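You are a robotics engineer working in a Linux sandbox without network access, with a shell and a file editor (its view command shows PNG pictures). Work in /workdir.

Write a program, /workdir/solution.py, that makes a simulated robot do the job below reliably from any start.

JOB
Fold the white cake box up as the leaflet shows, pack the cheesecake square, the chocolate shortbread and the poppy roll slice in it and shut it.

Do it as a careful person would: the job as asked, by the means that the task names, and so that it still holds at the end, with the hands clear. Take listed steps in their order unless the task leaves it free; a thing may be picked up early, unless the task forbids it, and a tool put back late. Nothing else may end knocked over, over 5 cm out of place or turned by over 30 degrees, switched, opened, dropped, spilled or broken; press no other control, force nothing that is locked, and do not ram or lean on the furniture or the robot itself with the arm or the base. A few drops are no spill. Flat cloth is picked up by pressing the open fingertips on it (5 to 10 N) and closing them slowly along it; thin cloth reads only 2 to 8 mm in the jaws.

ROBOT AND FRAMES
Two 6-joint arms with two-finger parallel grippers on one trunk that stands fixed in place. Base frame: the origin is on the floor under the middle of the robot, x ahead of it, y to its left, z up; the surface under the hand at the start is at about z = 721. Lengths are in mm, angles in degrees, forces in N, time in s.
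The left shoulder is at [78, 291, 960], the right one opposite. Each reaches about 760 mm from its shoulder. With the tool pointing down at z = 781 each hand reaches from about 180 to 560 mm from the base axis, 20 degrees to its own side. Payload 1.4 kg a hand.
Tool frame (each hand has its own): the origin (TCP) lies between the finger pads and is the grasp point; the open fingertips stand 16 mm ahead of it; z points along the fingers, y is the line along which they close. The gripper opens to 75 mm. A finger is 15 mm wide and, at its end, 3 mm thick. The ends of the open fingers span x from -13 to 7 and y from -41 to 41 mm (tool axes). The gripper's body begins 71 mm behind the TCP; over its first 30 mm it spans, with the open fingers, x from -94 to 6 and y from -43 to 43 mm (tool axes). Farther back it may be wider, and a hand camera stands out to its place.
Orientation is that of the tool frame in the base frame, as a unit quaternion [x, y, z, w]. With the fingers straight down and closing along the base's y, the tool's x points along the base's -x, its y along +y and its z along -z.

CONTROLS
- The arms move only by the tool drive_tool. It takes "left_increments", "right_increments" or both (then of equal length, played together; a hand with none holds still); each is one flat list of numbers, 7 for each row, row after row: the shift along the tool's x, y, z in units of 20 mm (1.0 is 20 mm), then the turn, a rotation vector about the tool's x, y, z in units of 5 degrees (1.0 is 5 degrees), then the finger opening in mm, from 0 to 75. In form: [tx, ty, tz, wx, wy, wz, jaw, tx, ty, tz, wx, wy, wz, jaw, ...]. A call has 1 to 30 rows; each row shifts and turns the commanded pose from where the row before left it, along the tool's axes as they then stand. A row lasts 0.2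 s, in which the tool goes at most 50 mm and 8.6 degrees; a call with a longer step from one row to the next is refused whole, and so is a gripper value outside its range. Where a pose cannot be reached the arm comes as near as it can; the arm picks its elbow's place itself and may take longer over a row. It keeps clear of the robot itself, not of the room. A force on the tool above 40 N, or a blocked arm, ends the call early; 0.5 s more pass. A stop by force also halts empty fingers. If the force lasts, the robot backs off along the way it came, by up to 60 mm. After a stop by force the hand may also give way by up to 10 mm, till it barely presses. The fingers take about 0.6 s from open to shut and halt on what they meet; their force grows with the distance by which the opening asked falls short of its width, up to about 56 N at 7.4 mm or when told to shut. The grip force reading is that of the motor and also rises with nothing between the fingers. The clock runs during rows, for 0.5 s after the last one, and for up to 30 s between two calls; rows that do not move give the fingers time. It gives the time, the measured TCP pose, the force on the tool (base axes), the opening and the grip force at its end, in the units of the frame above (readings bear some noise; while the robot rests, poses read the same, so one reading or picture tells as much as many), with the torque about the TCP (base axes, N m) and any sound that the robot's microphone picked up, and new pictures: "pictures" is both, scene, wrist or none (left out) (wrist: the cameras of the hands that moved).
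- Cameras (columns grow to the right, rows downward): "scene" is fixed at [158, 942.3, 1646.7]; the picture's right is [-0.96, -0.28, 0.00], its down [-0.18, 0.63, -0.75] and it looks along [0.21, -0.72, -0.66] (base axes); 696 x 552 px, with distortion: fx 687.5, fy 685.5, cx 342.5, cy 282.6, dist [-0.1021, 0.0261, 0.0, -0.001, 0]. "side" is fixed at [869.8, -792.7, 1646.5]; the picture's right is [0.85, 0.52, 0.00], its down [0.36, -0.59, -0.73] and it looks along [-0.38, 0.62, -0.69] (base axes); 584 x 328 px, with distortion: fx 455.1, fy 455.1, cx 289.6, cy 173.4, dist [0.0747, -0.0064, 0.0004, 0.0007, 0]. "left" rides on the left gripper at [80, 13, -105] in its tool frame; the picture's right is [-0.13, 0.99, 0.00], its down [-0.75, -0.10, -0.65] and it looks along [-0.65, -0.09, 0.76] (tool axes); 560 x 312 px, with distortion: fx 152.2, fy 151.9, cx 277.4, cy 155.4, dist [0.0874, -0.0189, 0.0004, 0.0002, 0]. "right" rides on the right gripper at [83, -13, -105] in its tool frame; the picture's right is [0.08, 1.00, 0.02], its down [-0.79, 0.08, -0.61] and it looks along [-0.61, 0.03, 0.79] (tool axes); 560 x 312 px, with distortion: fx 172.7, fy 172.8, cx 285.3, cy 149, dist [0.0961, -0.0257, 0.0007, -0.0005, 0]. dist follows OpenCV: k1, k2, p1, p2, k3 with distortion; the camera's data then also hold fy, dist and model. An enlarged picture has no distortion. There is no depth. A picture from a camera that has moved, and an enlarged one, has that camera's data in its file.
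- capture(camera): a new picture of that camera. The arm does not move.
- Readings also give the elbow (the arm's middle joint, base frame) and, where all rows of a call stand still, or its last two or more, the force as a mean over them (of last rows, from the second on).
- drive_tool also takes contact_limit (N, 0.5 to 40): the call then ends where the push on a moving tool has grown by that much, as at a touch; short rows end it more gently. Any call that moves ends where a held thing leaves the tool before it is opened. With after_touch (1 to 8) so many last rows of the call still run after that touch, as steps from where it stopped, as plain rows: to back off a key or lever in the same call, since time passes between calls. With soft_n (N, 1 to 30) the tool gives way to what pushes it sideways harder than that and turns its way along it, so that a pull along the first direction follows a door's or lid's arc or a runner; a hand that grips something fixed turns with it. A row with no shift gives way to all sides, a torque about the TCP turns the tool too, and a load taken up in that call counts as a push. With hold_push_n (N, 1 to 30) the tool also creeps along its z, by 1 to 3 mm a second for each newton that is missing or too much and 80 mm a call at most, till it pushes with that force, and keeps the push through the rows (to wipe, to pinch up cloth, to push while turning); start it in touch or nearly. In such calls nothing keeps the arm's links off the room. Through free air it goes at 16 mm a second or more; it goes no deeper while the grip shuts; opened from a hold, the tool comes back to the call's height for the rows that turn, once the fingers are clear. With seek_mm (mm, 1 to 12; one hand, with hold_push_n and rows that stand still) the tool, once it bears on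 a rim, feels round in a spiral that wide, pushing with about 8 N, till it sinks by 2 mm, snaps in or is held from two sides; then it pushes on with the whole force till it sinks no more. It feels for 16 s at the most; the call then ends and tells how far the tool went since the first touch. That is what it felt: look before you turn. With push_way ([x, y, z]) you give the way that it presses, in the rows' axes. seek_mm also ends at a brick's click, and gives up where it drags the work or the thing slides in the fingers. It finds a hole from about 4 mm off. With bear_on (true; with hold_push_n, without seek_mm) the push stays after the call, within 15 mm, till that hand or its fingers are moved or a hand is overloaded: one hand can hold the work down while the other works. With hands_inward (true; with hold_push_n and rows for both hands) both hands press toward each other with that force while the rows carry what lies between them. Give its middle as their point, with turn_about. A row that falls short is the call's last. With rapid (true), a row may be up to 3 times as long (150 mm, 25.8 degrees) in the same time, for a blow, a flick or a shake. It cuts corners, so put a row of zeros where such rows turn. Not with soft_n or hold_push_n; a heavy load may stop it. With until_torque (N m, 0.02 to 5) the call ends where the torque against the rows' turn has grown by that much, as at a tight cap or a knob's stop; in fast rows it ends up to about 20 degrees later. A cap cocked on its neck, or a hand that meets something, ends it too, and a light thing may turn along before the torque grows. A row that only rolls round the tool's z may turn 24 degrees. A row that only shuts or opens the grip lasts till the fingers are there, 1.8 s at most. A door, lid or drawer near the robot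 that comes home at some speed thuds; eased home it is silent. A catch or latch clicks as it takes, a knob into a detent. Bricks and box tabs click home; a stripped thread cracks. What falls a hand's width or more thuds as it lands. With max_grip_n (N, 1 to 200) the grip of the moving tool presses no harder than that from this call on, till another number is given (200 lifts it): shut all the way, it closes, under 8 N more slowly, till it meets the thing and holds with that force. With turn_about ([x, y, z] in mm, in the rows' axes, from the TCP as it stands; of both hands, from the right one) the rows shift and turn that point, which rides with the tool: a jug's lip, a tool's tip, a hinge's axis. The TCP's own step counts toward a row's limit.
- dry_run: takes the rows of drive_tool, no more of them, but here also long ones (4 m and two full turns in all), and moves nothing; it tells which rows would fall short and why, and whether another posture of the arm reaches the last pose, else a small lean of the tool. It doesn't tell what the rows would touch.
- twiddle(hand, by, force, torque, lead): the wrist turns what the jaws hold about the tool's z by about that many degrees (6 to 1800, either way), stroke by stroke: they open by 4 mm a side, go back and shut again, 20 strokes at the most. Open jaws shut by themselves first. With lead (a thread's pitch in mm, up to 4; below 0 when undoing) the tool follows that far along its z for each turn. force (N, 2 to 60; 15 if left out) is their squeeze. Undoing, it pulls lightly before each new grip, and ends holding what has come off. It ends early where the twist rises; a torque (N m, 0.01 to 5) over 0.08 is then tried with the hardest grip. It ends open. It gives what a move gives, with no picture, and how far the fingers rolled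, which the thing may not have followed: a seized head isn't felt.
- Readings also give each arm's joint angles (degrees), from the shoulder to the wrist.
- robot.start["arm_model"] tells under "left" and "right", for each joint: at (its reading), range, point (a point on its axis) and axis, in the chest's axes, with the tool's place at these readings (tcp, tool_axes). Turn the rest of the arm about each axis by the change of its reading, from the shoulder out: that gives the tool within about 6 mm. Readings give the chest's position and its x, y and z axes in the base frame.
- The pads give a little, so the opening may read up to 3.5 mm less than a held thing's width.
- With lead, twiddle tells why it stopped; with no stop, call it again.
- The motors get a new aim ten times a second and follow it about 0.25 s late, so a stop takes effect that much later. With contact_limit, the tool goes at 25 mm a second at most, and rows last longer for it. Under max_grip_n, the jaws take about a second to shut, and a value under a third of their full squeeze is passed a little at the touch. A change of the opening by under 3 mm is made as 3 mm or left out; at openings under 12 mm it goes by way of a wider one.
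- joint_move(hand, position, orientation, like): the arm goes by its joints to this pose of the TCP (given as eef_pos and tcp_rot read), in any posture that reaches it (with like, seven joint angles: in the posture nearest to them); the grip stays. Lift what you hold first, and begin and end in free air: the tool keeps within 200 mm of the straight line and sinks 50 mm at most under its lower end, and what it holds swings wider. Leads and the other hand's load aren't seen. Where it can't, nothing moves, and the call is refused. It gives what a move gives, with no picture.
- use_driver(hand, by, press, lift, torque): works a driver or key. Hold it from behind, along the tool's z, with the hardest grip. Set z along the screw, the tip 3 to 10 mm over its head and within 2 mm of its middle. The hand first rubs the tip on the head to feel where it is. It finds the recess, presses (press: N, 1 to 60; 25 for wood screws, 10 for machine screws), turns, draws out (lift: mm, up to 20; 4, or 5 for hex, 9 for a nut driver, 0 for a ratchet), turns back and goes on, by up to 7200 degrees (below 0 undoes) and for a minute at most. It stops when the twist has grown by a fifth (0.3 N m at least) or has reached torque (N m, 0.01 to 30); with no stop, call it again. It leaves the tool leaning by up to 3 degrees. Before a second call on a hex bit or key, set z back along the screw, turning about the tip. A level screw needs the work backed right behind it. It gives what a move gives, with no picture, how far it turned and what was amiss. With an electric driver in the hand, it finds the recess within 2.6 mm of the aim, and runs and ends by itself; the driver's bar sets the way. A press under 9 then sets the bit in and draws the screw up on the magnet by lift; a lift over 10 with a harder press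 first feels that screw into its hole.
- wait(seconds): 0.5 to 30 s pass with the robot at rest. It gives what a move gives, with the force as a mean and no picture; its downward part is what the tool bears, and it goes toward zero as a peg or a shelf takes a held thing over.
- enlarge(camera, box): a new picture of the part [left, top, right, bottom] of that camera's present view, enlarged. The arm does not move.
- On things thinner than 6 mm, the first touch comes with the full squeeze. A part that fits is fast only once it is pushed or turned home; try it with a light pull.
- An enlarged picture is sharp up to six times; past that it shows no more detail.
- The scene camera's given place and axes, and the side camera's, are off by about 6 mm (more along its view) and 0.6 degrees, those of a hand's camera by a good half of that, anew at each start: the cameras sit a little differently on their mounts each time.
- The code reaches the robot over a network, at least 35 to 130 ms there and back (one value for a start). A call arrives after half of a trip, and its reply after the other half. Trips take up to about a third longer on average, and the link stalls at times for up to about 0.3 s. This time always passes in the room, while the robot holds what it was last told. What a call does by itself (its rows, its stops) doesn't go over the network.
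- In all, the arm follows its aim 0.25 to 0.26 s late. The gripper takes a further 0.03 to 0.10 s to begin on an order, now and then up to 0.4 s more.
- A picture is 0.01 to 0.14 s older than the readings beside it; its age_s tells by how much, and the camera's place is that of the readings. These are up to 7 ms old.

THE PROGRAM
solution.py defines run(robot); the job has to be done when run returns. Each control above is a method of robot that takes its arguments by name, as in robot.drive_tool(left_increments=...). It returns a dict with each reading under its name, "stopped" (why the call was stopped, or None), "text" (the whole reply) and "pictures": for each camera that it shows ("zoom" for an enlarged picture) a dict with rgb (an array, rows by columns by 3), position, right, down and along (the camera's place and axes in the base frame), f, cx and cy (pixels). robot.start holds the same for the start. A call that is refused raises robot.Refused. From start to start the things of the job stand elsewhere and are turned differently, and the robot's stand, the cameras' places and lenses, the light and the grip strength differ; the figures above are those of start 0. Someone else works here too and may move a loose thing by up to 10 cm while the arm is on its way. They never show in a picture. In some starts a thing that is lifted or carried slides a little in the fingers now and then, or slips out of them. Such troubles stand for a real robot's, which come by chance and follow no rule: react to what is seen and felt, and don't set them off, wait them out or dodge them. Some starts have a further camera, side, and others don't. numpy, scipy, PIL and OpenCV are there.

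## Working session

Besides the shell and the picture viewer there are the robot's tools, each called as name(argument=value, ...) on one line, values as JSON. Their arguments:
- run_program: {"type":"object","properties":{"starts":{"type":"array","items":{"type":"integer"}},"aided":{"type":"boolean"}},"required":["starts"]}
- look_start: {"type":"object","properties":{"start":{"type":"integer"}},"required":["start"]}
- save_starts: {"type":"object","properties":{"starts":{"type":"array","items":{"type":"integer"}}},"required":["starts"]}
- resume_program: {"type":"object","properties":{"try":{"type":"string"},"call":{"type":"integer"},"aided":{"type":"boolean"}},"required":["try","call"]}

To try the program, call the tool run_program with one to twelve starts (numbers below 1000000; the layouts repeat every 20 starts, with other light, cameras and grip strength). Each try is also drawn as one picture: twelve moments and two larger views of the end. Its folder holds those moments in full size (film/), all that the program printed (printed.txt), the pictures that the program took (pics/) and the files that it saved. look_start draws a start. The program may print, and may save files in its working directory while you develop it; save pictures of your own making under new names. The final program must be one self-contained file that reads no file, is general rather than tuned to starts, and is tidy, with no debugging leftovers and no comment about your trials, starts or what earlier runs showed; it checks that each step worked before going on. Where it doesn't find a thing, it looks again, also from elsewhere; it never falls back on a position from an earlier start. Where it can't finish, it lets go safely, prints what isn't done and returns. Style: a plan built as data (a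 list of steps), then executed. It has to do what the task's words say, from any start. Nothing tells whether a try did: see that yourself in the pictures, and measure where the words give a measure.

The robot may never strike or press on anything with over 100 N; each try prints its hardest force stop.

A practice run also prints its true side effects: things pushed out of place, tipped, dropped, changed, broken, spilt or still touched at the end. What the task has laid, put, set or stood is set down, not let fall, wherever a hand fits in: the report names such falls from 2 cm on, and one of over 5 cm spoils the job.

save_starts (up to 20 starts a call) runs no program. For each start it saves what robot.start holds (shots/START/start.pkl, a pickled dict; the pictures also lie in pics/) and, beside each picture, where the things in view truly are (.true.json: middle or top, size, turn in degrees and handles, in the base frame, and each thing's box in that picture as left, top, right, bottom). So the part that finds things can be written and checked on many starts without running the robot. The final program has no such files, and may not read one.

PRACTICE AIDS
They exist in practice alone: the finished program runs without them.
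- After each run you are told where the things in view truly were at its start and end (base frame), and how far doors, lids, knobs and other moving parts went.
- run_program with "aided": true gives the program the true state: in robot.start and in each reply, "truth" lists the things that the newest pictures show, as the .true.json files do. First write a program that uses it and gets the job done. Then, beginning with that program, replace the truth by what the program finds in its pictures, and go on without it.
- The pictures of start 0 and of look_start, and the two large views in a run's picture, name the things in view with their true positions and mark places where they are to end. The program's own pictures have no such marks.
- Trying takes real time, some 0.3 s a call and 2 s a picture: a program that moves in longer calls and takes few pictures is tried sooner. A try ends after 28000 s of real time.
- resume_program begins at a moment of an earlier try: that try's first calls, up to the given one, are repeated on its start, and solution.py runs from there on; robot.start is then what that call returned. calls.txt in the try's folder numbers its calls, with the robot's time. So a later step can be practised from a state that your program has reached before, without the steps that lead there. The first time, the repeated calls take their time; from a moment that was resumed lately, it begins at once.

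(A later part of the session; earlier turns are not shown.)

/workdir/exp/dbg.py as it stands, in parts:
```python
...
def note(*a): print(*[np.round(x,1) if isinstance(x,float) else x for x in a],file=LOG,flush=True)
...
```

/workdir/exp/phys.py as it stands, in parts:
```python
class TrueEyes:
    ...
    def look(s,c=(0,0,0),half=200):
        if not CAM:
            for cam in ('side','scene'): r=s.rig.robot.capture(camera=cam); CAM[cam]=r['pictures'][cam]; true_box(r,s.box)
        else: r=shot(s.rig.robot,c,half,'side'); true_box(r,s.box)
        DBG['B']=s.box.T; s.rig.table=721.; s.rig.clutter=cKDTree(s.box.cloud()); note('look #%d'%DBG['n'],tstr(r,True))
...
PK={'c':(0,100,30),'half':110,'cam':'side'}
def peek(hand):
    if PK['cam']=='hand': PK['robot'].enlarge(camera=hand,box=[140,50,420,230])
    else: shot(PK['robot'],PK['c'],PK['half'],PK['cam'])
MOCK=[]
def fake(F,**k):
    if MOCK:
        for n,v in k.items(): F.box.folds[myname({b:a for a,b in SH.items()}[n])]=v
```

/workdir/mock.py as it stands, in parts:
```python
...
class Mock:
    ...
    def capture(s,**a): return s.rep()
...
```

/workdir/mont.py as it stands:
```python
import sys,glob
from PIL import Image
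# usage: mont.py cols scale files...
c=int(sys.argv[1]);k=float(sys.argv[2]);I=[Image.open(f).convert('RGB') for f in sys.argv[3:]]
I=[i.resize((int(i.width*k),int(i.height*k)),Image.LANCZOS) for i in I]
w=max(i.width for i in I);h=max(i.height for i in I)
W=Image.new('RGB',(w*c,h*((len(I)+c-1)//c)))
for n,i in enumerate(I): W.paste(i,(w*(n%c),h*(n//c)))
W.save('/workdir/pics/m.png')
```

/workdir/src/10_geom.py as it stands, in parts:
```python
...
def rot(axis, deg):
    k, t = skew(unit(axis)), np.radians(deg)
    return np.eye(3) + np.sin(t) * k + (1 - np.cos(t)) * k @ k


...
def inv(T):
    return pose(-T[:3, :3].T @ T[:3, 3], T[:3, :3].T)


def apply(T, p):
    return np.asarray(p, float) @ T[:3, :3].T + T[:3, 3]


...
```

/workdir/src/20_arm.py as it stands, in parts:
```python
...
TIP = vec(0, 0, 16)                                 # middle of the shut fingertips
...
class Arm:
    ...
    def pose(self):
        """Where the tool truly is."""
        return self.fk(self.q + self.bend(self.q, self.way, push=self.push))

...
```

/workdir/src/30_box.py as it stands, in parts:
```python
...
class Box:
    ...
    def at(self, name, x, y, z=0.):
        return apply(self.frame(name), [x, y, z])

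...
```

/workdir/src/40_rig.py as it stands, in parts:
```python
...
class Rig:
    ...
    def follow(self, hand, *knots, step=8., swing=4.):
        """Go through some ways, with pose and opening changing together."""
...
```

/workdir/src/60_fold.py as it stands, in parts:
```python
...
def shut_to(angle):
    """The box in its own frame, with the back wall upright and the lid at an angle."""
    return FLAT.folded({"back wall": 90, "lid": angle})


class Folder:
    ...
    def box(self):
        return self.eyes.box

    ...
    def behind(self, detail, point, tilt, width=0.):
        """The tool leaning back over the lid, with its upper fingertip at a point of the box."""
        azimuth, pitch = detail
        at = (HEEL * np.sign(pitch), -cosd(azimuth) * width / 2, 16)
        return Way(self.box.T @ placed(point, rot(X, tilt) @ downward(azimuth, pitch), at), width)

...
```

```bash
cd /workdir && cat src/65_pack.py exp/dbg.py exp/phys.py exp/f8.py mk mock.py lg last
```

```text
# ---------------------------------------------------------------- packing

Pastry = namedtuple("Pastry", "name foot yaw width height")
SOFT_GRIP = 3.5
CELLS = (((35, -35), 90), ((-35, -35), 90), ((0, 35), 0))     # place in the box, way the jaws close


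class Packer:
    def __init__(self, folder):
        self.folder, self.rig = folder, folder.rig

    def pack(self, pastry, cell):
        rig, box = self.rig, self.folder.box
        walls = cKDTree(box.cloud()[box.cloud()[:, 2] > rig.table + 6])

        def grip(foot, azimuth, pitch):
            R = downward(azimuth, -pitch)
            T = placed(foot, R, (-2, 0, 8))
            return raised(T, foot[2] + 4 - apply(T, [[6, 0, 16], [-6, 0, 16]])[:, 2].min())

        def merit(hand, poses, jaw):
            spare = rig.arms[hand].spare(poses)
            if spare < 2:
                return -99
            p, r = rig.sweep(hand, poses, jaw)
            return min(2 * spare, rig.shelf_gap((p, r)), 12, 12 + (walls.query(p)[0] - r).min(),
                       15 + (p[:, FINGERS:, 2] - r[FINGERS:]).min() - rig.table)

        yaws = pastry.yaw + np.arange(0, 360, 90) if pastry.yaw is not None else np.arange(0, 360, 15)
        (spot, closing), plans = cell, []
        for hand in HANDS:
            picks = [(merit(hand, [T, raised(T, 40)], 75), pitch, T) for yaw in yaws for pitch in range(0, 56, 5)
                     for T in [grip(pastry.foot, yaw, pitch)]]
            puts = [(merit(hand, [T, raised(T, 30), raised(T, 65)], pastry.width + 6), pitch, T)
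                    for turned in (90, -90) for pitch in range(0, 41, 5)
                    for T in [grip(box.at("base", *spot, CARD / 2), heading(box.T[:3, 0]) + closing + turned, pitch)]]
            plans += [(min(a[0], b[0]) - abs(a[1] - b[1]) / 3 - a[1] / 20, hand, a, b) for a in picks for b in puts]
        score, hand, (m1, p1, pick), (m2, p2, put) = max(plans, key=lambda plan: plan[0])
        note("pack", pastry.name, hand, float(m1), p1, float(m2), p2)
        arm = rig.arms[hand]
        rig.park(rig.other(hand))
        rig.travel(hand, raised(pick, 40), 75)
        rig.settle(hand)
        rig.move(hand, pick, step=10)
        rig.settle(hand)
        rig.play({hand: [Way(arm.goal, 0)] * 8}, slips=0, max_grip_n=SOFT_GRIP)
        over = raised(put, 68)
        lifted = raised(blend(pick, put, .08), over[2, 3] - pick[2, 3])
        rig.play({hand: rig.line(hand, raised(pick, 15), lifted, over, step=14, swing=4)}, slips=0)
        rig.settle(hand)
        rig.play({hand: rig.line(hand, raised(put, 12), put, step=8)}, slips=0)
        rig.jaws(hand, arm.width + 10, max_grip_n=200)
        rig.move(hand, raised(put, 25), over)
import pickle,time
np.set_printoptions(precision=1,suppress=True,linewidth=200,legacy='1.25')
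LOG=open('log.txt','w')
def note(*a): print(*[np.round(x,1) if isinstance(x,float) else x for x in a],file=LOG,flush=True)
SH={'left side':'sF','right side':'sN','left front ear':'feF','right front ear':'feN','left back ear':'beF','right back ear':'beN','front wall':'fw','wall top':'wt','inner wall':'iw','back wall':'bw','lid':'lid','left lid wing':'wF','right lid wing':'wN','lid flap':'fl'}
def myname(n): return n.replace('left','far').replace('right','near').replace('lid ','')
LAST={}; TB=Box(np.eye(4))
def tstr(r,full=False):
    s=''
    for t in r.get('truth') or []:
        if t['name']=='white cake box': k='box'; v=f"{[int(x) for x in t['centre']]}y{wrap(t['yaw']-180):.0f}t{t['tilt']}".replace(', ',',')
        elif t['name'][15:] in SH and 'now' in t: k=SH[t['name'][15:]]; v=f"={round(t['now'])}"
        else: continue
        if LAST.get(k,'=0')!=v or (full and v!='=0'): s+=k+v+' '
        LAST[k]=v
    b=round(true_box(r,TB).folds['back wall']) if r.get('truth') else 0
    if b>3 and (full or b!=LAST.get('B')): s+=f'BW={b}'
    LAST['B']=b
    return s
DBG={'B':np.eye(4),'on':True,'n':0,'rec':[]}
def trace(rig,paths):
    r=rig.reply; o=f"  #{DBG['n']}"; Bi=inv(DBG['B'])
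    f=lambda v:'['+' '.join('%.0f'%x for x in v)+']'
    for h in paths:
        a=rig.arms[h]; p=apply(Bi@a.pose,TIP)
        o+=f" {h[0]}{f(p)} e{f(p-apply(Bi@a.goal,TIP))} w{a.width:.1f}"+(f" g{a.grip:.0f}" if a.grip>1 else '')
        DBG['rec'].append((h,a.ik(a.command)[0],a.q,a.lead.copy(),a.weight(a.q),a.push,a.q_goal,a.width,p))
    ex={k:v for k,v in r.items() if v is not None and not k.startswith(('left_','right_','chest','left joints','right joints')) and k not in('text','time','pictures','truth','arm_model')}
    if DBG['on'] or ex: note(o,tstr(r),ex or '')
class Counted:
    def __init__(s,robot): s.r=robot; s.start=robot.start; s.Refused=robot.Refused
    def __getattr__(s,k):
        def f(**a): DBG['n']+=1; return getattr(s.r,k)(**a)
        return f
def _proj(P,c):
    R=np.array([P['right'],P['down'],P['along']]); q=R@(c-P['position']); x=q[:2]/q[2]; r2=x@x
    return x*(1+P['dist'][0]*r2+P['dist'][1]*r2*r2)*P['f']+[P['cx'],P['cy']],P['f']/q[2]
CAM={}
def shot(robot,c,half,cam='scene'):
    if cam not in CAM: CAM[cam]=robot.capture(camera=cam)['pictures'][cam]
    x,k=_proj(CAM[cam],apply(DBG['B'],c)); k*=half; H,W=CAM[cam]['rgb'].shape[:2]
    return robot.enlarge(camera=cam,box=[max(0,int(x[0]-k*W/H)),max(0,int(x[1]-k)),min(W,int(x[0]+k*W/H)),min(H,int(x[1]+k))])
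def true_box(r,box):
    for t in r['truth']:
        if t['name']=='white cake box': box.T=pose(t['centre'],rot(Z,t['yaw']-180))
        elif t['name'][15:] in SH and 'now' in t: box.folds[myname(t['name'][15:])]=t['now']
    for t in r['truth']:
        if t['name']=='white cake box lid':
            a=np.arange(-5,100,.5); box.folds['back wall']=a[np.argmin([np.linalg.norm(box.folded({'back wall':x}).at('lid',0,-227.6)-t['centre']) for x in a])]
    return box
class TrueEyes:
    def __init__(s,rig): s.rig=rig; s.box=Box(pose([378,125,722],rot(Z,-3))); s.look()
    def look(s,c=(0,0,0),half=200):
        if not CAM:
            for cam in ('side','scene'): r=s.rig.robot.capture(camera=cam); CAM[cam]=r['pictures'][cam]; true_box(r,s.box)
        else: r=shot(s.rig.robot,c,half,'side'); true_box(r,s.box)
        DBG['B']=s.box.T; s.rig.table=721.; s.rig.clutter=cKDTree(s.box.cloud()); note('look #%d'%DBG['n'],tstr(r,True))
def setup(robot,resync=False):
    robot=PK["robot"]=Counted(robot); rig=Rig(robot)
    rig.arms['left'].errors[:6]=[-0.66,-1.11,0.04,0.25,-1.08,-1.19]; rig.arms['left'].errors[12:]=[.13,.02,.31,-.42]
    rig.arms['right'].errors[:6]=[-1.31,-0.17,0.3,1.54,-1.25,0.84]; rig.arms['right'].errors[12:]=[.11,-.1,.5,-.58]
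    for h,a in rig.arms.items():
        a.errors[1:3]-=.18
        if resync:
            T=a.reading; rig.take(robot.joint_move(hand=h,position=[float(x) for x in T[:3,3]],orientation=[float(x) for x in Rotation.from_matrix(T[:3,:3]).as_quat()])); a.restart(T)
    eyes=TrueEyes(rig)
    return robot,rig,eyes,Folder(rig,eyes)
def run(robot):
    try: body(*setup(robot,robot.start['time']>0))
    finally: pickle.dump(DBG['rec'],open('rec.pkl','wb'))
PK={'c':(0,100,30),'half':110,'cam':'side'}
def peek(hand):
    if PK['cam']=='hand': PK['robot'].enlarge(camera=hand,box=[140,50,420,230])
    else: shot(PK['robot'],PK['c'],PK['half'],PK['cam'])
MOCK=[]
def fake(F,**k):
    if MOCK:
        for n,v in k.items(): F.box.folds[myname({b:a for a,b in SH.items()}[n])]=v
def body(robot,rig,eyes,F):
    fake(F,sF=89,sN=89,feF=89,feN=89,fw=90,wt=90,iw=90,beF=90,beN=90,wF=70,wN=76,fl=14)
    if MOCK: F.box.T=pose([399,162,722],rot(Z,0))
    DBG['on']=False; eyes.look((0,-330,0),60)
    for name,c in (('far wing',(100,-240,0)),('near wing',(-100,-240,0))):
        DBG['on']=True; F.overfold(name,24,160); DBG['on']=False; F.box.folds[name]=93; eyes.look(c,60)
    T=pose([380,130,722],rot(Z,0)); F.carry(T,['front wall']); eyes.look((0,-150,100),200)
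    if MOCK: F.box.T=T; eyes.look()
    F.prise('flap',45,14,(0,40,-40)); F.box.folds['flap']=30; eyes.look((0,-330,0),60)
    F.stand('flap',122); F.box.folds['flap']=68; eyes.look((0,-330,0),60)
    T=pose([335,140,722],rot(Z,-3)); F.carry(T,['front wall']); eyes.look((0,-150,100),200)
    if MOCK: F.box.T=T; eyes.look()
    P=Packer(F)
    for p,c in zip((Pastry('choc',vec(590,114,723),-84,56,19),Pastry('chee',vec(599,23,723),-178,51,23),Pastry('popp',vec(575,-102,722),None,52,19)),CELLS):
        P.pack(p,c); eyes.look()
    PK['c']=(0,-20,70); PK['half']=130
    h=F.lower_lid(); eyes.look(); PK['c']=(0,30,60)
    F.tuck(rig.other(h)); eyes.look()
    rig.move(h,backed(rig.arms[h].goal,60)); eyes.look(); rig.wait(10); eyes.look((0,0,40),120)
#!/bin/bash
cat src/10_geom.py src/20_arm.py src/30_box.py src/40_rig.py src/6*.py exp/dbg.py exp/phys.py exp/$1.py > solution.py; python3 -m py_compile solution.py
"""usage: python3 mock.py [start]  -- runs solution.py against an ideal robot; folds are faked by FAKE hooks"""
import sys,pickle,copy,time,os,numpy as np
G={}
exec(compile(open('/workdir/solution.py').read(),'solution.py','exec'),G)
globals().update({k:G[k] for k in ('pose','turn','Arm','Rotation','HANDS','JOINTS')})
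class Refused(Exception): pass
class Mock:
    Refused=Refused
    def __init__(s,n):
        s.start=pickle.load(open(f'/workdir/shots/{n}/start.pkl','rb')); s.r=dict(s.start)
        s.a={h:Arm(s.start,h) for h in HANDS}; s.T={h:s.a[h].reading for h in HANDS}; s.w={h:75 for h in HANDS}; s.t=0; s.n=0
    def rep(s):
        s.n+=1
        for h in HANDS:
            q=np.zeros(7); q[JOINTS]=np.degrees(s.a[h].ik(s.T[h])[0])
            s.r.update({h+'_eef_pos':s.T[h][:3,3],h+'_tcp_rot':Rotation.from_matrix(s.T[h][:3,:3]).as_quat(),h+'_joint angles':q,h+'_width':s.w[h]})
        s.r['time']=s.t; s.r['truth']=[]
        return dict(s.r)
    def drive_tool(s,**a):
        for h in HANDS:
            R=np.reshape(a.get(h+'_increments',[]),(-1,7)); assert len(R)<=30
            for r in R:
                assert np.linalg.norm(r[:3])<=2.5 and np.linalg.norm(r[3:6])<=1.72 and 0<=r[6]<=75
                s.T[h]=s.T[h]@pose(r[:3]*20,turn(np.radians(r[3:6]*5))); s.w[h]=r[6]
            s.t+=.2*len(R)
        s.t+=.5
        return s.rep()
    def joint_move(s,hand,position,orientation,**a): s.T[hand]=pose(position,Rotation.from_quat(orientation).as_matrix()); return s.rep()
    def wait(s,seconds): s.t+=seconds; return s.rep()
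    def capture(s,**a): return s.rep()
    def enlarge(s,**a): return s.rep()
if __name__=='__main__':
    m=Mock(int(sys.argv[1]) if len(sys.argv)>1 else 12); G['MOCK'].append(1); t=time.time()
    G['run'](m); print('calls',m.n,'sim',round(m.t),'cpu',round(time.time()-t))
#!/bin/bash
# lg [n]: last n lines of newest run's log
tail -n ${1:-60} $(/workdir/last)/log.txt | cut -c1-${2:-170}
#!/bin/bash
ls -d /workdir/runs/*/ | sort -t/ -k4 -n | tail -${1:-1} | head -1
```

resume_program(try="runs/042_start12", call=382, aided=true)

```text
start 12: the program ran to its end; ended at 1019 s after 158 calls; force stops 0; side effects: cake box lid is still touched; picture: runs/043_start12/film.png
truly, at the start (base frame, mm): white cake box middle [369.0, 17.0, 722.0], turned 175.0 degrees; cheesecake square middle [599.0, 23.0, 734.0], turned -178.0 degrees; white cake box inside top [369.0, 16.0, 723.0], turned 175.0 degrees; chocolate shortbread middle [590.0, 114.0, 732.0], turned -84.0 degrees; poppy roll slice middle [575.0, -102.0, 732.0], turned -52.0 degrees; white cake box front wall middle [379.0, 132.0, 722.0], turned to -0.0 degrees (shut 90.0, open 0.0); white cake box wall top middle [381.0, 161.0, 722.0], turned to -0.0 degrees (shut 90.0, open 0.0); white cake box lid middle [350.0, -210.0, 722.0], turned to 0.0 degrees (shut 90.0, open 0.0); white cake box inner wall middle [384.0, 188.0, 722.0], turned to -0.0 degrees (shut 90.0, open 0.0); white cake box back wall middle [359.0, -98.0, 722.0], turned to -0.0 degrees (shut 90.0, open 0.0); white cake box right front ear middle [268.0, 142.0, 722.0], turned to -0.0 degrees (shut 90.0, open 0.0); white cake box left lid wing middle [452.0, -222.0, 722.0], turned to 0.0 degrees (shut 90.0, open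 0.0); white cake box right lid wing middle [247.0, -205.0, 722.0], turned to 0.0 degrees (shut 90.0, open 0.0); white cake box left front ear middle [490.0, 124.0, 722.0], turned to -0.0 degrees (shut 90.0, open 0.0); white cake box left back ear middle [471.0, -107.0, 722.0], turned to 0.0 degrees (shut 90.0, open 0.0); white cake box right back ear middle [248.0, -88.0, 722.0], turned to 0.0 degrees (shut 90.0, open 0.0)
truly, at the end (base frame, mm): white cake box middle [341.0, 146.0, 722.0], turned 173.0 degrees; cheesecake square middle [304.0, 114.0, 734.0], turned 174.0 degrees; white cake box inside top [341.0, 145.0, 723.0], turned 173.0 degrees; chocolate shortbread middle [367.0, 108.0, 732.0], turned -97.0 degrees; poppy roll slice middle [343.0, 178.0, 732.0], turned 50.0 degrees; white cake box lid middle [332.0, 70.0, 851.0], turned to 39.8 degrees (shut 90.0, open 0.0); white cake box back wall middle [329.0, 49.0, 746.0], turned to 70.5 degrees (shut 90.0, open 0.0); white cake box wall top middle [351.0, 233.0, 774.0], turned to 88.6 degrees (shut 90.0, open 0.0); white cake box left lid wing middle [416.0, 81.0, 848.0], turned to 89.1 degrees (shut 90.0, open 0.0); white cake box left back ear middle [388.0, 53.0, 747.0], turned to 89.8 degrees (shut 90.0, open 0.0); white cake box right lid wing middle [253.0, 100.0, 848.0], turned to 93.5 degrees (shut 90.0, open 0.0); white cake box right back ear middle [273.0, 66.0, 747.0], turned to 89.8 degrees (shut 90.0, open 0.0); white cake box inner wall middle [351.0, 230.0, 748.0], turned to 90.6 degrees (shut 90.0, open 0.0); white cake box front wall middle [351.0, 235.0, 748.0], turned to 89.5 degrees (shut 90.0, open 0.0); white cake box lid flap middle [338.0, 121.0, 929.0], turned to 77.0 degrees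 (shut 90.0, open 0.0); white cake box right side middle [256.0, 156.0, 748.0], turned to 90.9 degrees (shut 90.0, open 0.0)
truly, parts that move: white cake box front wall turns from 90 (shut) to 0 (open) degrees: -0 at the start, -0 to 90.3 on the way, 89.5 at the end; white cake box wall top turns from 90 (shut) to 0 (open) degrees: -0 at the start, -0 to 89.6 on the way, 88.6 at the end; white cake box lid turns from 90 (shut) to 0 (open) degrees: 0 at the start, -1.8 to 57.3 on the way, 39.8 at the end; white cake box inner wall turns from 90 (shut) to 0 (open) degrees: -0 at the start, -0 to 91.6 on the way, 90.6 at the end; white cake box back wall turns from 90 (shut) to 0 (open) degrees: -0 at the start, -0 to 90.5 on the way, 70.5 at the end; white cake box right front ear turns from 90 (shut) to 0 (open) degrees: -0 at the start, -0 to -0 on the way, -0 at the end; white cake box left lid wing turns from 90 (shut) to 0 (open) degrees: 0 at the start, 0 to 151.6 on the way, 89.1 at the end; white cake box right lid wing turns from 90 (shut) to 0 (open) degrees: 0 at the start, 0 to 158.3 on the way, 93.5 at the end
```

```bash
cd /workdir && ./lg 62 150; ls runs/043_start12/pics | tail -40 | grep png
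```

```text
look #4 box[399,162,722]y0t0 fl=14 wN=76 wF=70 wt=88 fw=90 iw=91 beF=91 beN=92 sN=91 
look #5 box[399,162,722]y0t0 fl=14 wN=76 wF=70 wt=88 fw=90 iw=91 beF=91 beN=92 sN=91 
choose 25.0 right (50, -1, -24)
  #6 r[92 -273 69] e[-1 -0 -3] w40.0  
  #7 r[94 -273 34] e[0 -0 1] w40.0  
  #8 r[60 -272 25] e[-0 1 -1] w0.9 g53 box[408,162,722]y0t0 wF=131  
  #9 r[43 -277 7] e[-10 -4 -13] w13.9 g1 box[409,162,722]y-4t0 wF=138  
  #10 r[36 -273 0] e[-9 -0 -8] w13.0 box[409,161,722]y-5t0 wF=152  
  #12 r[83 -271 34] e[0 1 0] w35.9 box[399,162,722]y1t0 wF=90  
  #13 r[80 -273 70] e[-3 -0 -4] w35.9  
look #14 box[399,162,722]y1t0 wF=90 fl=14 wN=76 beF=91 wt=88 fw=90 iw=91 beN=92 sN=91 
choose 12.6 right (-50, -1, 24)
  #15 r[-66 -266 76] e[24 6 3] w35.9  
  #16 r[-92 -272 72] e[-2 1 -1] w39.8  
  #17 r[-93 -273 33] e[-3 -0 -1] w39.8  
  #18 r[-61 -273 23] e[-1 -0 -3] w1.1 g52 box[396,164,722]y3t0 wN=128  
  #19 r[-55 -274 11] e[-2 -2 -9] w14.5 g1 wN=139  
  #20 r[-51 -276 2] e[-6 -3 -6] w13.2 wN=158  
  #22 r[-84 -275 33] e[-2 -2 -2] w35.4 box[398,163,722]y2t0 wN=94 bw=1  
  #23 r[-85 -274 74] e[-2 -2 -1] w35.4  
look #24 box[398,163,722]y2t0 wN=94 fl=14 wF=90 bw=1 beN=92 wt=88 fw=90 iw=91 beF=91 sN=91 
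choose 15.0 left ('front wall', 0, 0, 1)
look #32 box[380,134,722]y0t0 wt=89 iw=90 fw=90 wN=94 fl=14 sF=91 sN=91 wF=90 bw=0 beN=92 
choose 15.5 right (40, -1, 9)
look #44 box[381,146,722]y0t0 wt=89 iw=90 fw=90 fl=32 wN=94 sF=91 sN=91 wF=90 beN=92 beF=91 
choose 23.7 right (50, -1, 9)
look #53 box[376,151,722]y1t0 wt=89 iw=90 fw=90 fl=66 sF=91 wN=94 sN=91 beF=91 beN=92 wF=90 
choose 15.0 left ('front wall', 0, 0, 1)
look #61 box[339,143,722]y-2t0 wt=89 iw=90 fw=90 fl=66 sN=91 sF=91 wF=90 wN=94 beN=92 beF=91 
pack choc left 12.0 25 12.0 25
look #75 box[339,143,722]y-2t0 beF=91 sF=91 beN=92 wt=89 sN=91 iw=90 fw=90 wF=90 wN=94 
pack chee left 12.0 35 12.0 0
look #89 box[335,145,722]y-3t0 beN=92 sN=91 beF=91 wt=89 sF=91 iw=90 fw=90 wN=94 wF=90 
pack popp right 12.0 25 12.0 25
look #104 box[335,145,722]y-3t0 wt=89 iw=90 fw=90 feF=90 sF=91 sN=91 beF=91 beN=92 wF=90 
pair 24.3 [('right', (180, 0)), ('left', ('front wall', 0, 0, 1))]
  #119 l[-1 133 69] e[-1 -2 -1] w0.0 g41 box[336,151,722]y-3t0 iw=91 lid=11 bw=89 BW=88 
  #120 l[-3 95 20] e[-3 1 -2] w0.0 g41 box[336,147,722]y-3t0 bw=90 BW=90 
  #121 r[0 -46 175] e[0 -2 1] w0.0 g37 lid=19  
  #123 r[-2 -39 139] e[-2 2 1] w20.0 lid=33  
  #125 r[-3 -45 103] e[-3 4 2] w44.7 lid=44  
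  #127 r[-2 -54 80] e[-2 5 6] w65.1 lid=49  
  #129 r[-3 -57 82] e[-3 10 26] w74.6 lid=45  
  #131 l[1 161 64] e[1 -4 -1] w0.0 g41 lid=44 BW=91 
look #132 box[336,147,722]y-3t0 lid=44 bw=90 wt=89 beF=91 fw=90 beN=92 iw=91 wF=90 wN=94 sF=91 sN=91 BW=91
  #133 l[0 96 150] e[0 22 -5] w71.3 box[337,149,722]y-3t0 lid=38 fl=87 BW=90 
  #134 l[1 83 109] e[1 9 4] w71.5 lid=43 fl=122  
  #136 l[1 70 104] e[1 7 -1] w50.6 fl=124 lid=42  
  #138 l[-0 58 103] e[-0 5 -2] w31.2 fl=122 lid=43  
  #140 l[-2 59 87] e[-2 2 -0] w31.2 fl=115 lid=47 bw=89 BW=89 
  #142 l[-2 62 69] e[-2 0 -0] w31.2 lid=46 fl=100 BW=90 
  #144 l[-0 83 73] e[-0 18 1] w30.8 box[339,149,722]y-4t0 lid=50 bw=87 fl=130 BW=88 
  #146 l[3 88 76] e[3 28 7] w19.8 box[340,149,722]y-6t0 lid=56 bw=82 fl=123 beN=91 BW=82 
  #148 l[3 70 56] e[3 9 4] w19.8 box[341,146,722]y-7t0 bw=83 lid=57 beF=90 fl=130 beN=90 wF=89 BW=83 
  #150 l[3 71 54] e[3 10 1] w19.8 beF=89 fl=129 BW=84 
  #152 l[2 71 54] e[2 10 1] w19.8  
  #153 l[-1 69 122] e[-1 9 -6] w19.8 fl=108 lid=46 bw=90 beF=90 BW=90 
look #154 box[341,146,722]y-7t0 fl=108 lid=46 bw=90 beF=90 wt=89 beN=90 wF=89 iw=91 fw=90 wN=94 sF=91 BW=90
  #155 r[-3 -109 97] e[-5 1 -3] w74.8 lid=40 bw=70 fl=77 BW=71 
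look #156 box[341,146,722]y-7t0 lid=40 bw=70 wt=89 wF=89 beF=90 wN=94 beN=90 iw=91 fw=90 fl=77 sN=91 BW=71
look #158 box[341,146,722]y-7t0 lid=40 bw=70 wt=89 wF=89 beF=90 wN=94 beN=90 iw=91 fw=90 fl=77 sN=91 BW=71
520_zoom.png
534_zoom.png
550_zoom.png
569_zoom.png
571_zoom.png
573_zoom.png
575_zoom.png
577_zoom.png
579_zoom.png
582_zoom.png
584_zoom.png
586_zoom.png
588_zoom.png
590_zoom.png
592_zoom.png
594_zoom.png
596_zoom.png
601_zoom.png
603_zoom.png
606_zoom.png
```

View /workdir/runs/043_start12/film.png

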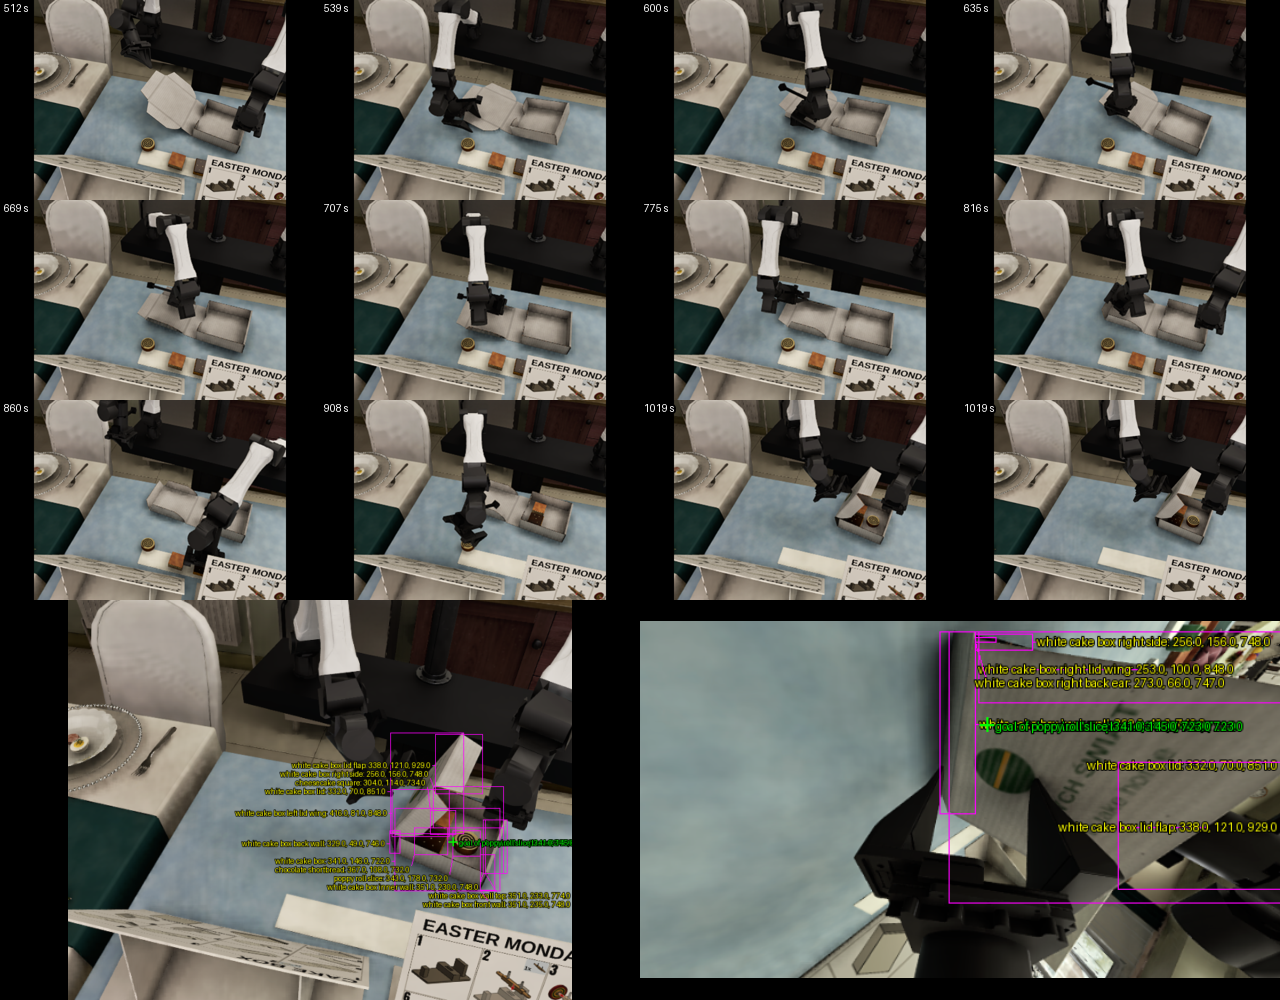

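```bash
cd /workdir && P=runs/043_start12/pics; python3 mont.py 3 0.75 $P/569_zoom.png $P/571_zoom.png $P/573_zoom.png $P/575_zoom.png $P/577_zoom.png $P/582_zoom.png $P/588_zoom.png $P/594_zoom.png $P/606_zoom.png; sed -n '495,515p' runs/043_start12/calls.txt | cut -c1-60
```

```text
495 949.5 s drive_tool
496 953.6 s drive_tool
497 959.2 s wait
498 960.1 s drive_tool
499 962.1 s drive_tool
500 963.3 s drive_tool
501 967.0 s drive_tool
502 968.4 s drive_tool
503 969.8 s drive_tool
504 969.8 s enlarge
505 971.2 s drive_tool
506 971.2 s enlarge
507 972.6 s drive_tool
508 972.7 s enlarge
509 974.0 s drive_tool
510 974.1 s enlarge
511 975.3 s drive_tool
512 975.3 s enlarge
513 976.9 s drive_tool
514 977.0 s enlarge
515 980.2 s drive_tool
```

View /workdir/pics/m.png

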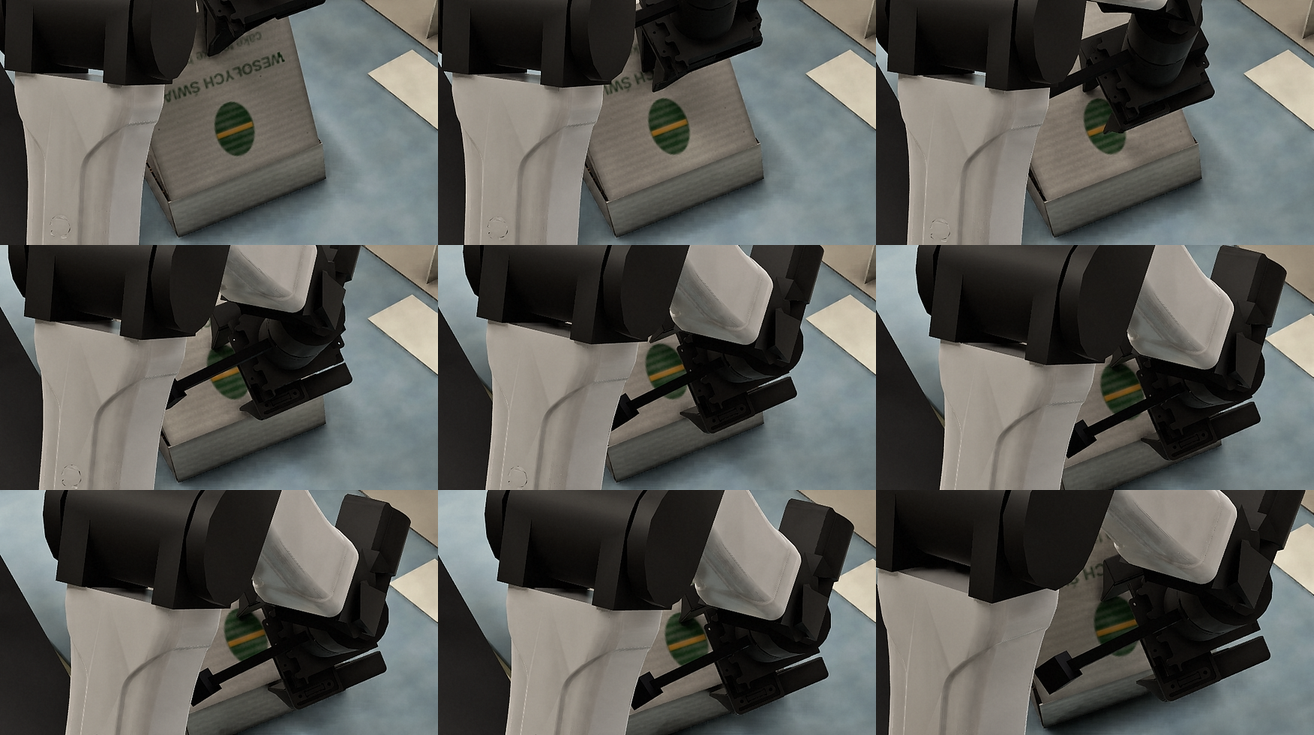

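```bash
cd /workdir && cat > exp/f9.py <<'E'
def body(robot,rig,eyes,F):
    fake(F,sF=89,sN=89,feF=89,feN=89,fw=90,wt=90,iw=90,beF=90,beN=90,wF=90,wN=90,fl=66)
    if MOCK: F.box.T=pose([336,147,722],rot(Z,0))
    PK['c']=(60,-40,70); PK['half']=70; PK['cam']='scene'
    h='right'
    for lid,s,tilt in ((30,130,22),(38,130,22),(45,130,22),(50,130,22),(55,130,22),(60,130,22),(66,130,22)):
        w=F.behind((180,0),shut_to(lid).at("lid",0,-141.6-s,-3),tilt,0)
        rig.follow(h,w,step=6); peek(h)
E
./mk f9
```

```text
(no output)
```

resume_program(try="runs/043_start12", call=504, aided=true)

```text
start 12: the program crashed; ended at 988 s after 9 calls; force stops 1, the hardest at 40 N; side effects: cake box on the floor; cb shortbread broken; the hand isn't clear of cb shortbread; picture: runs/044_start12/film.png
truly, at the start (base frame, mm): white cake box middle [369.0, 17.0, 722.0], turned 175.0 degrees; cheesecake square middle [599.0, 23.0, 734.0], turned -178.0 degrees; white cake box inside top [369.0, 16.0, 723.0], turned 175.0 degrees; chocolate shortbread middle [590.0, 114.0, 732.0], turned -84.0 degrees; poppy roll slice middle [575.0, -102.0, 732.0], turned -52.0 degrees; white cake box front wall middle [379.0, 132.0, 722.0], turned to -0.0 degrees (shut 90.0, open 0.0); white cake box wall top middle [381.0, 161.0, 722.0], turned to -0.0 degrees (shut 90.0, open 0.0); white cake box lid middle [350.0, -210.0, 722.0], turned to 0.0 degrees (shut 90.0, open 0.0); white cake box inner wall middle [384.0, 188.0, 722.0], turned to -0.0 degrees (shut 90.0, open 0.0); white cake box back wall middle [359.0, -98.0, 722.0], turned to -0.0 degrees (shut 90.0, open 0.0); white cake box right front ear middle [268.0, 142.0, 722.0], turned to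 -0.0 degrees (shut 90.0, open 0.0); white cake box left lid wing middle [452.0, -222.0, 722.0], turned to 0.0 degrees (shut 90.0, open 0.0); white cake box right lid wing middle [247.0, -205.0, 722.0], turned to 0.0 degrees (shut 90.0, open 0.0); white cake box left front ear middle [490.0, 124.0, 722.0], turned to -0.0 degrees (shut 90.0, open 0.0); white cake box left back ear middle [471.0, -107.0, 722.0], turned to 0.0 degrees (shut 90.0, open 0.0); white cake box right back ear middle [248.0, -88.0, 722.0], turned to 0.0 degrees (shut 90.0, open 0.0)
truly, at the end (base frame, mm): white cake box middle [325.0, 110.0, 2.0], turned -163.0 degrees; cheesecake square middle [296.0, 109.0, 732.0], turned 178.0 degrees; white cake box inside top [326.0, 109.0, 3.0], turned -163.0 degrees; chocolate shortbread middle [403.0, 195.0, 725.0], turned -85.0 degrees; poppy roll slice middle [333.0, 189.0, 730.0], turned 66.0 degrees; leaflet middle [712.0, 333.0, 853.0], turned 98.0 degrees
truly, parts that move: white cake box front wall turns from 90 (shut) to 0 (open) degrees: -0 at the start, -0 to 89.8 on the way, 89.5 at the end; white cake box wall top turns from 90 (shut) to 0 (open) degrees: -0 at the start, -0 to 89.5 on the way, 88.8 at the end; white cake box lid turns from 90 (shut) to 0 (open) degrees: 0 at the start, 0 to 0.1 on the way, 0 at the end; white cake box inner wall turns from 90 (shut) to 0 (open) degrees: -0 at the start, -0 to 91.2 on the way, 90.4 at the end; white cake box back wall turns from 90 (shut) to 0 (open) degrees: -0 at the start, -0 to 0.6 on the way, 0 at the end; white cake box right front ear turns from 90 (shut) to 0 (open) degrees: -0 at the start, -0 to -0 on the way, -0 at the end; white cake box left lid wing turns from 90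 (shut) to 0 (open) degrees: 0 at the start, 0 to 151.6 on the way, 89.6 at the end; white cake box right lid wing turns from 90 (shut) to 0 (open) degrees: 0 at the start, 0 to 158.3 on the way, 93.6 at the end
Traceback (most recent call last):
  File "solution.py", line 1162, in run
    try: body(*setup(robot,robot.start['time']>0))
         ~~~~^^^^^^^^^^^^^^^^^^^^^^^^^^^^^^^^^^^^^
  File "solution.py", line 1179, in body
    rig.follow(h,w,step=6); peek(h)
    ~~~~~~~~~~^^^^^^^^^^^^
  File "solution.py", line 504, in follow
    self.play({hand: rows})
    ~~~~~~~~~^^^^^^^^^^^^^^
  File "solution.py", line 461, in play
    raise Failure(why)
<run_path>.Failure: stopped in row 6 (right hand): the force on the tool passed its limit at 40 N (the readings are from after the stop); the commanded pose is now the measured one
```

```bash
cd /workdir && ./lg 20 150; python3 mont.py 4 0.5 $(ls $(./last)pics/*zoom.png | tail -7)
```

```text
out of reach right -44.9 [ 44.9 132.3  21.9  14.1  71.2  32.5]
out of reach right -46.7 [ 44.9 132.7  21.9  13.8  71.2  32.3]
out of reach right -48.5 [ 44.9 133.1  21.9  13.6  71.1  32.1]
out of reach right -50.3 [ 44.9 133.4  21.9  13.3  71.1  31.9]
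out of reach right -52.2 [ 44.9 133.8  21.9  13.   71.1  31.7]
out of reach right -54.0 [ 44.8 134.1  21.9  12.7  71.   31.5]
out of reach right -55.8 [ 44.8 134.4  21.9  12.4  71.   31.4]
out of reach right -57.7 [ 44.8 134.8  21.9  12.2  70.9  31.2]
out of reach right -59.5 [ 44.8 135.1  21.9  11.9  70.9  31. ]
out of reach right -61.4 [ 44.8 135.4  21.9  11.6  70.9  30.8]
out of reach right -63.3 [ 44.8 135.7  21.9  11.4  70.8  30.6]
out of reach right -65.2 [ 44.8 136.   21.9  11.1  70.8  30.4]
out of reach right -67.0 [ 44.8 136.4  21.9  10.9  70.8  30.3]
out of reach right -68.9 [ 44.7 136.7  21.9  10.6  70.7  30.1]
out of reach right -70.8 [ 44.7 137.   21.9  10.4  70.7  29.9]
out of reach right -72.8 [ 44.7 137.3  21.9  10.2  70.7  29.7]
out of reach right -74.7 [ 44.7 137.6  21.9   9.9  70.6  29.5]
  #5 r[5 -12 732] e[-66 -22 272] w0.0 g37  
  #6 r[90 86 701] e[19 76 241] w0.0 g37  
  #7 r[91 96 725] e[21 86 265] w0.0 g37  {'stopped': 'stopped in row 6 (right hand): the force on the tool passed its limit at 40 N (the readings are 
```

View /workdir/pics/m.png

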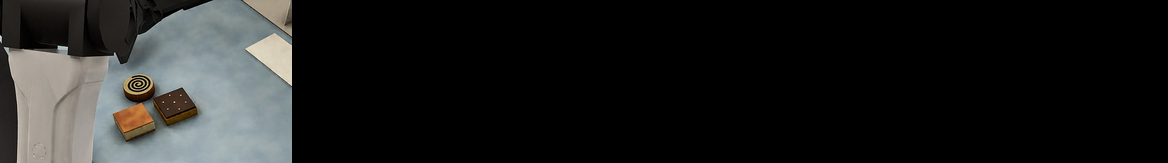

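```bash
cd /workdir && head -3 runs/044_start12/log.txt | cut -c1-150; ls runs/044_start12 runs/044_start12/film; ls runs/044_start12/pics | tail; sed -n '485,506p' runs/044_start12/calls.txt | cut -c1-60 | tr '\n' ';'; echo;  sed -n '485,506p' runs/043_start12/calls.txt | cut -c1-60 | tr '\n' ';'; python3 -c "
from PIL import Image
Image.open('runs/044_start12/film.png').crop((0,0,1280,600)).save('pics/m.png')"
```

```text
look #4 box[325,110,2]y17t0 
out of reach right -1.8 [ 45.3 119.8  21.9  25.   72.3  37.6]
out of reach right -2.4 [ 45.3 120.4  21.9  24.5  72.3  37.5]
runs/044_start12:
calls.txt
film
film.png
log.txt
pics
printed.txt
rec.pkl
solution.py

runs/044_start12/film:
00_734s.png
01_775s.png
02_775s.png
03_816s.png
04_860s.png
05_860s.png
06_908s.png
07_908s.png
08_960s.png
09_972s.png
10_972s.png
11_988s.png
571_zoom.json
571_zoom.png
574_side.json
574_side.png
575_scene.json
575_scene.png
485 928.9 s drive_tool;486 928.9 s enlarge;487 933.6 s drive_tool;488 937.1 s drive_tool;489 938.5 s drive_tool;490 940.5 s drive_tool;491 943.9 s drive_tool;492 945.4 s drive_tool;493 946.7 s drive_tool;494 948.7 s drive_tool;495 950.0 s drive_tool;496 954.2 s drive_tool;497 959.7 s wait;498 960.7 s drive_tool;499 962.7 s drive_tool;500 963.8 s drive_tool;501 967.6 s drive_tool;502 969.0 s drive_tool;503 970.3 s drive_tool;504 970.4 s enlarge;505 971.2 s joint_move;506 971.9 s joint_move;
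485 928.8 s drive_tool;486 928.9 s enlarge;487 933.5 s drive_tool;488 936.9 s drive_tool;489 938.2 s drive_tool;490 940.4 s drive_tool;491 943.4 s drive_tool;492 944.7 s drive_tool;493 946.2 s drive_tool;494 948.1 s drive_tool;495 949.5 s drive_tool;496 953.6 s drive_tool;497 959.2 s wait;498 960.1 s drive_tool;499 962.1 s drive_tool;500 963.3 s drive_tool;501 967.0 s drive_tool;502 968.4 s drive_tool;503 969.8 s drive_tool;504 969.8 s enlarge;505 971.2 s drive_tool;506 971.2 s enlarge;
```

View /workdir/pics/m.png

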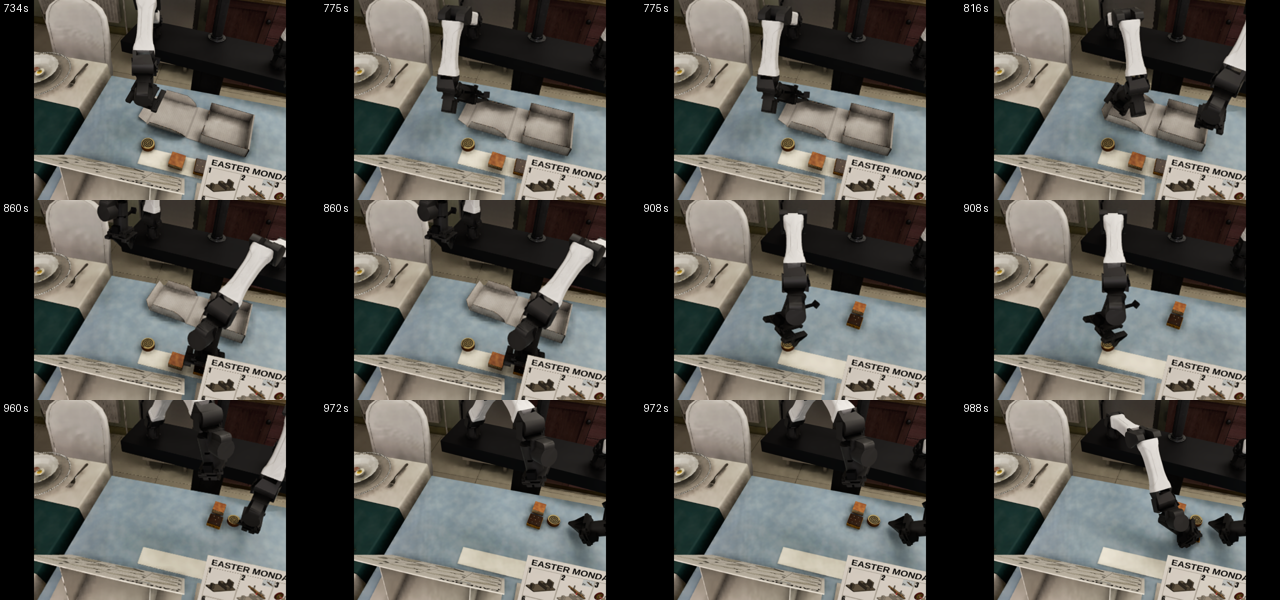

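```bash
cd /workdir && paste <(cut -c1-40 runs/043_start12/calls.txt) <(cut -c1-60 runs/044_start12/calls.txt) | sed -n '383,486p' | awk '{d=$6-$2; if (d!=p || NR%10==0) print $1,$2,$4,d; p=d}' | tr '\n' ';'; echo; grep -n enlarge runs/043_start12/calls.txt | awk -F: '$1>382 && $1<500' | cut -d: -f2 | tr '\n' ';'
```

```text
392 749.3 drive_tool 0;402 778.0 drive_tool 0;412 798.9 drive_tool 0;422 816.2 drive_tool 0;432 836.5 drive_tool 0;442 849.0 drive_tool 0;452 868.1 drive_tool 0;453 868.9 drive_tool 0.1;454 871.4 drive_tool 0.2;457 874.6 enlarge 0.2;458 875.4 drive_tool 0.2;460 881.2 drive_tool 0.1;461 882.6 drive_tool 0.1;462 883.3 drive_tool 0.1;464 886.2 drive_tool 0.2;465 892.4 drive_tool 0.2;466 893.1 drive_tool 0.2;467 893.9 drive_tool 0.2;469 898.5 drive_tool 0.3;470 900.1 drive_tool 0.2;471 900.1 enlarge 0.3;472 903.2 drive_tool 0.3;473 908.2 drive_tool 0.2;474 909.0 drive_tool 0.2;475 909.9 drive_tool 0.1;477 912.1 drive_tool 0;478 912.8 drive_tool 0.1;479 915.1 drive_tool 0;481 923.0 drive_tool 0.1;482 923.8 drive_tool 0;483 926.1 drive_tool 0.1;484 927.3 drive_tool 0;485 928.8 drive_tool 0.1;486 928.9 enlarge 0;
387 735.4 s enlarge;396 759.8 s enlarge;406 788.1 s enlarge;414 800.1 s enlarge;426 823.5 s enlarge;435 839.1 s enlarge;443 849.0 s enlarge;457 874.6 s enlarge;471 900.1 s enlarge;486 928.9 s enlarge;
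```

```bash
cd /workdir && cat > exp/nop.py <<'E'
def body(robot,rig,eyes,F):
    eyes.look((0,0,20),120)
    for h,a in rig.arms.items(): note(h,apply(inv(F.box.T)@a.pose,TIP),a.width)
    note([(t['name'],t['centre']) for t in robot.capture(camera='side')['truth'] if 'box' not in t['name']])
E
./mk nop
```

```text
(no output)
```

resume_program(try="runs/043_start12", call=454, aided=true)

```text
start 12: the program ran to its end; ended at 873 s after 6 calls; force stops 0; side effects: cb shortbread is still touched; picture: runs/045_start12/film.png
truly, at the start (base frame, mm): white cake box middle [369.0, 17.0, 722.0], turned 175.0 degrees; cheesecake square middle [599.0, 23.0, 734.0], turned -178.0 degrees; white cake box inside top [369.0, 16.0, 723.0], turned 175.0 degrees; chocolate shortbread middle [590.0, 114.0, 732.0], turned -84.0 degrees; poppy roll slice middle [575.0, -102.0, 732.0], turned -52.0 degrees; white cake box front wall middle [379.0, 132.0, 722.0], turned to -0.0 degrees (shut 90.0, open 0.0); white cake box wall top middle [381.0, 161.0, 722.0], turned to -0.0 degrees (shut 90.0, open 0.0); white cake box lid middle [350.0, -210.0, 722.0], turned to 0.0 degrees (shut 90.0, open 0.0); white cake box inner wall middle [384.0, 188.0, 722.0], turned to -0.0 degrees (shut 90.0, open 0.0); white cake box back wall middle [359.0, -98.0, 722.0], turned to -0.0 degrees (shut 90.0, open 0.0); white cake box right front ear middle [268.0, 142.0, 722.0], turned to -0.0 degrees (shut 90.0, open 0.0); white cake box left lid wing middle [452.0, -222.0, 722.0], turned to 0.0 degrees (shut 90.0, open 0.0); white cake box right lid wing middle [247.0, -205.0, 722.0], turned to 0.0 degrees (shut 90.0, open 0.0); white cake box left front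 ear middle [490.0, 124.0, 722.0], turned to -0.0 degrees (shut 90.0, open 0.0); white cake box left back ear middle [471.0, -107.0, 722.0], turned to 0.0 degrees (shut 90.0, open 0.0); white cake box right back ear middle [248.0, -88.0, 722.0], turned to 0.0 degrees (shut 90.0, open 0.0)
truly, at the end (base frame, mm): white cake box middle [339.0, 143.0, 722.0], turned 178.0 degrees; cheesecake square middle [599.0, 23.0, 734.0], turned -178.0 degrees; white cake box inside top [339.0, 142.0, 723.0], turned 178.0 degrees; chocolate shortbread middle [367.0, 107.0, 732.0], turned -92.0 degrees; poppy roll slice middle [575.0, -102.0, 732.0], turned -52.0 degrees; white cake box left back ear middle [394.0, 54.0, 747.0], turned to 90.8 degrees (shut 90.0, open 0.0); white cake box left side middle [425.0, 140.0, 748.0], turned to 90.9 degrees (shut 90.0, open 0.0); white cake box back wall middle [335.0, 28.0, 722.0], turned to 0.0 degrees (shut 90.0, open 0.0); white cake box right back ear middle [278.0, 59.0, 747.0], turned to 91.8 degrees (shut 90.0, open 0.0); white cake box right side middle [254.0, 147.0, 748.0], turned to 90.9 degrees (shut 90.0, open 0.0); white cake box inner wall middle [343.0, 228.0, 748.0], turned to 90.4 degrees (shut 90.0, open 0.0); white cake box wall top middle [343.0, 231.0, 774.0], turned to 88.8 degrees (shut 90.0, open 0.0); white cake box front wall middle [343.0, 233.0, 748.0], turned to 89.5 degrees (shut 90.0, open 0.0); white cake box lid middle [330.0, -84.0, 722.0], turned to 0.0 degrees (shut 90.0, open 0.0); white cake box left lid wing middle [413.0, -91.0, 742.0], turned to 89.6 degrees (shut 90.0, open 0.0); white cake box right lid wing middle [249.0, -85.0, 742.0], turned to 93.6 degrees (shut 90.0, open 0.0)
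truly, parts that move: white cake box front wall turns from 90 (shut) to 0 (open) degrees: -0 at the start, -0 to 89.8 on the way, 89.5 at the end; white cake box wall top turns from 90 (shut) to 0 (open) degrees: -0 at the start, -0 to 89.5 on the way, 88.8 at the end; white cake box lid turns from 90 (shut) to 0 (open) degrees: 0 at the start, 0 to 0.1 on the way, 0 at the end; white cake box inner wall turns from 90 (shut) to 0 (open) degrees: -0 at the start, -0 to 91.2 on the way, 90.4 at the end; white cake box back wall turns from 90 (shut) to 0 (open) degrees: -0 at the start, -0 to 0.6 on the way, 0 at the end; white cake box right front ear turns from 90 (shut) to 0 (open) degrees: -0 at the start, -0 to -0 on the way, -0 at the end; white cake box left lid wing turns from 90 (shut) to 0 (open) degrees: 0 at the start, 0 to 151.6 on the way, 89.6 at the end; white cake box right lid wing turns from 90 (shut) to 0 (open) degrees: 0 at the start, 0 to 158.3 on the way, 93.6 at the end
```

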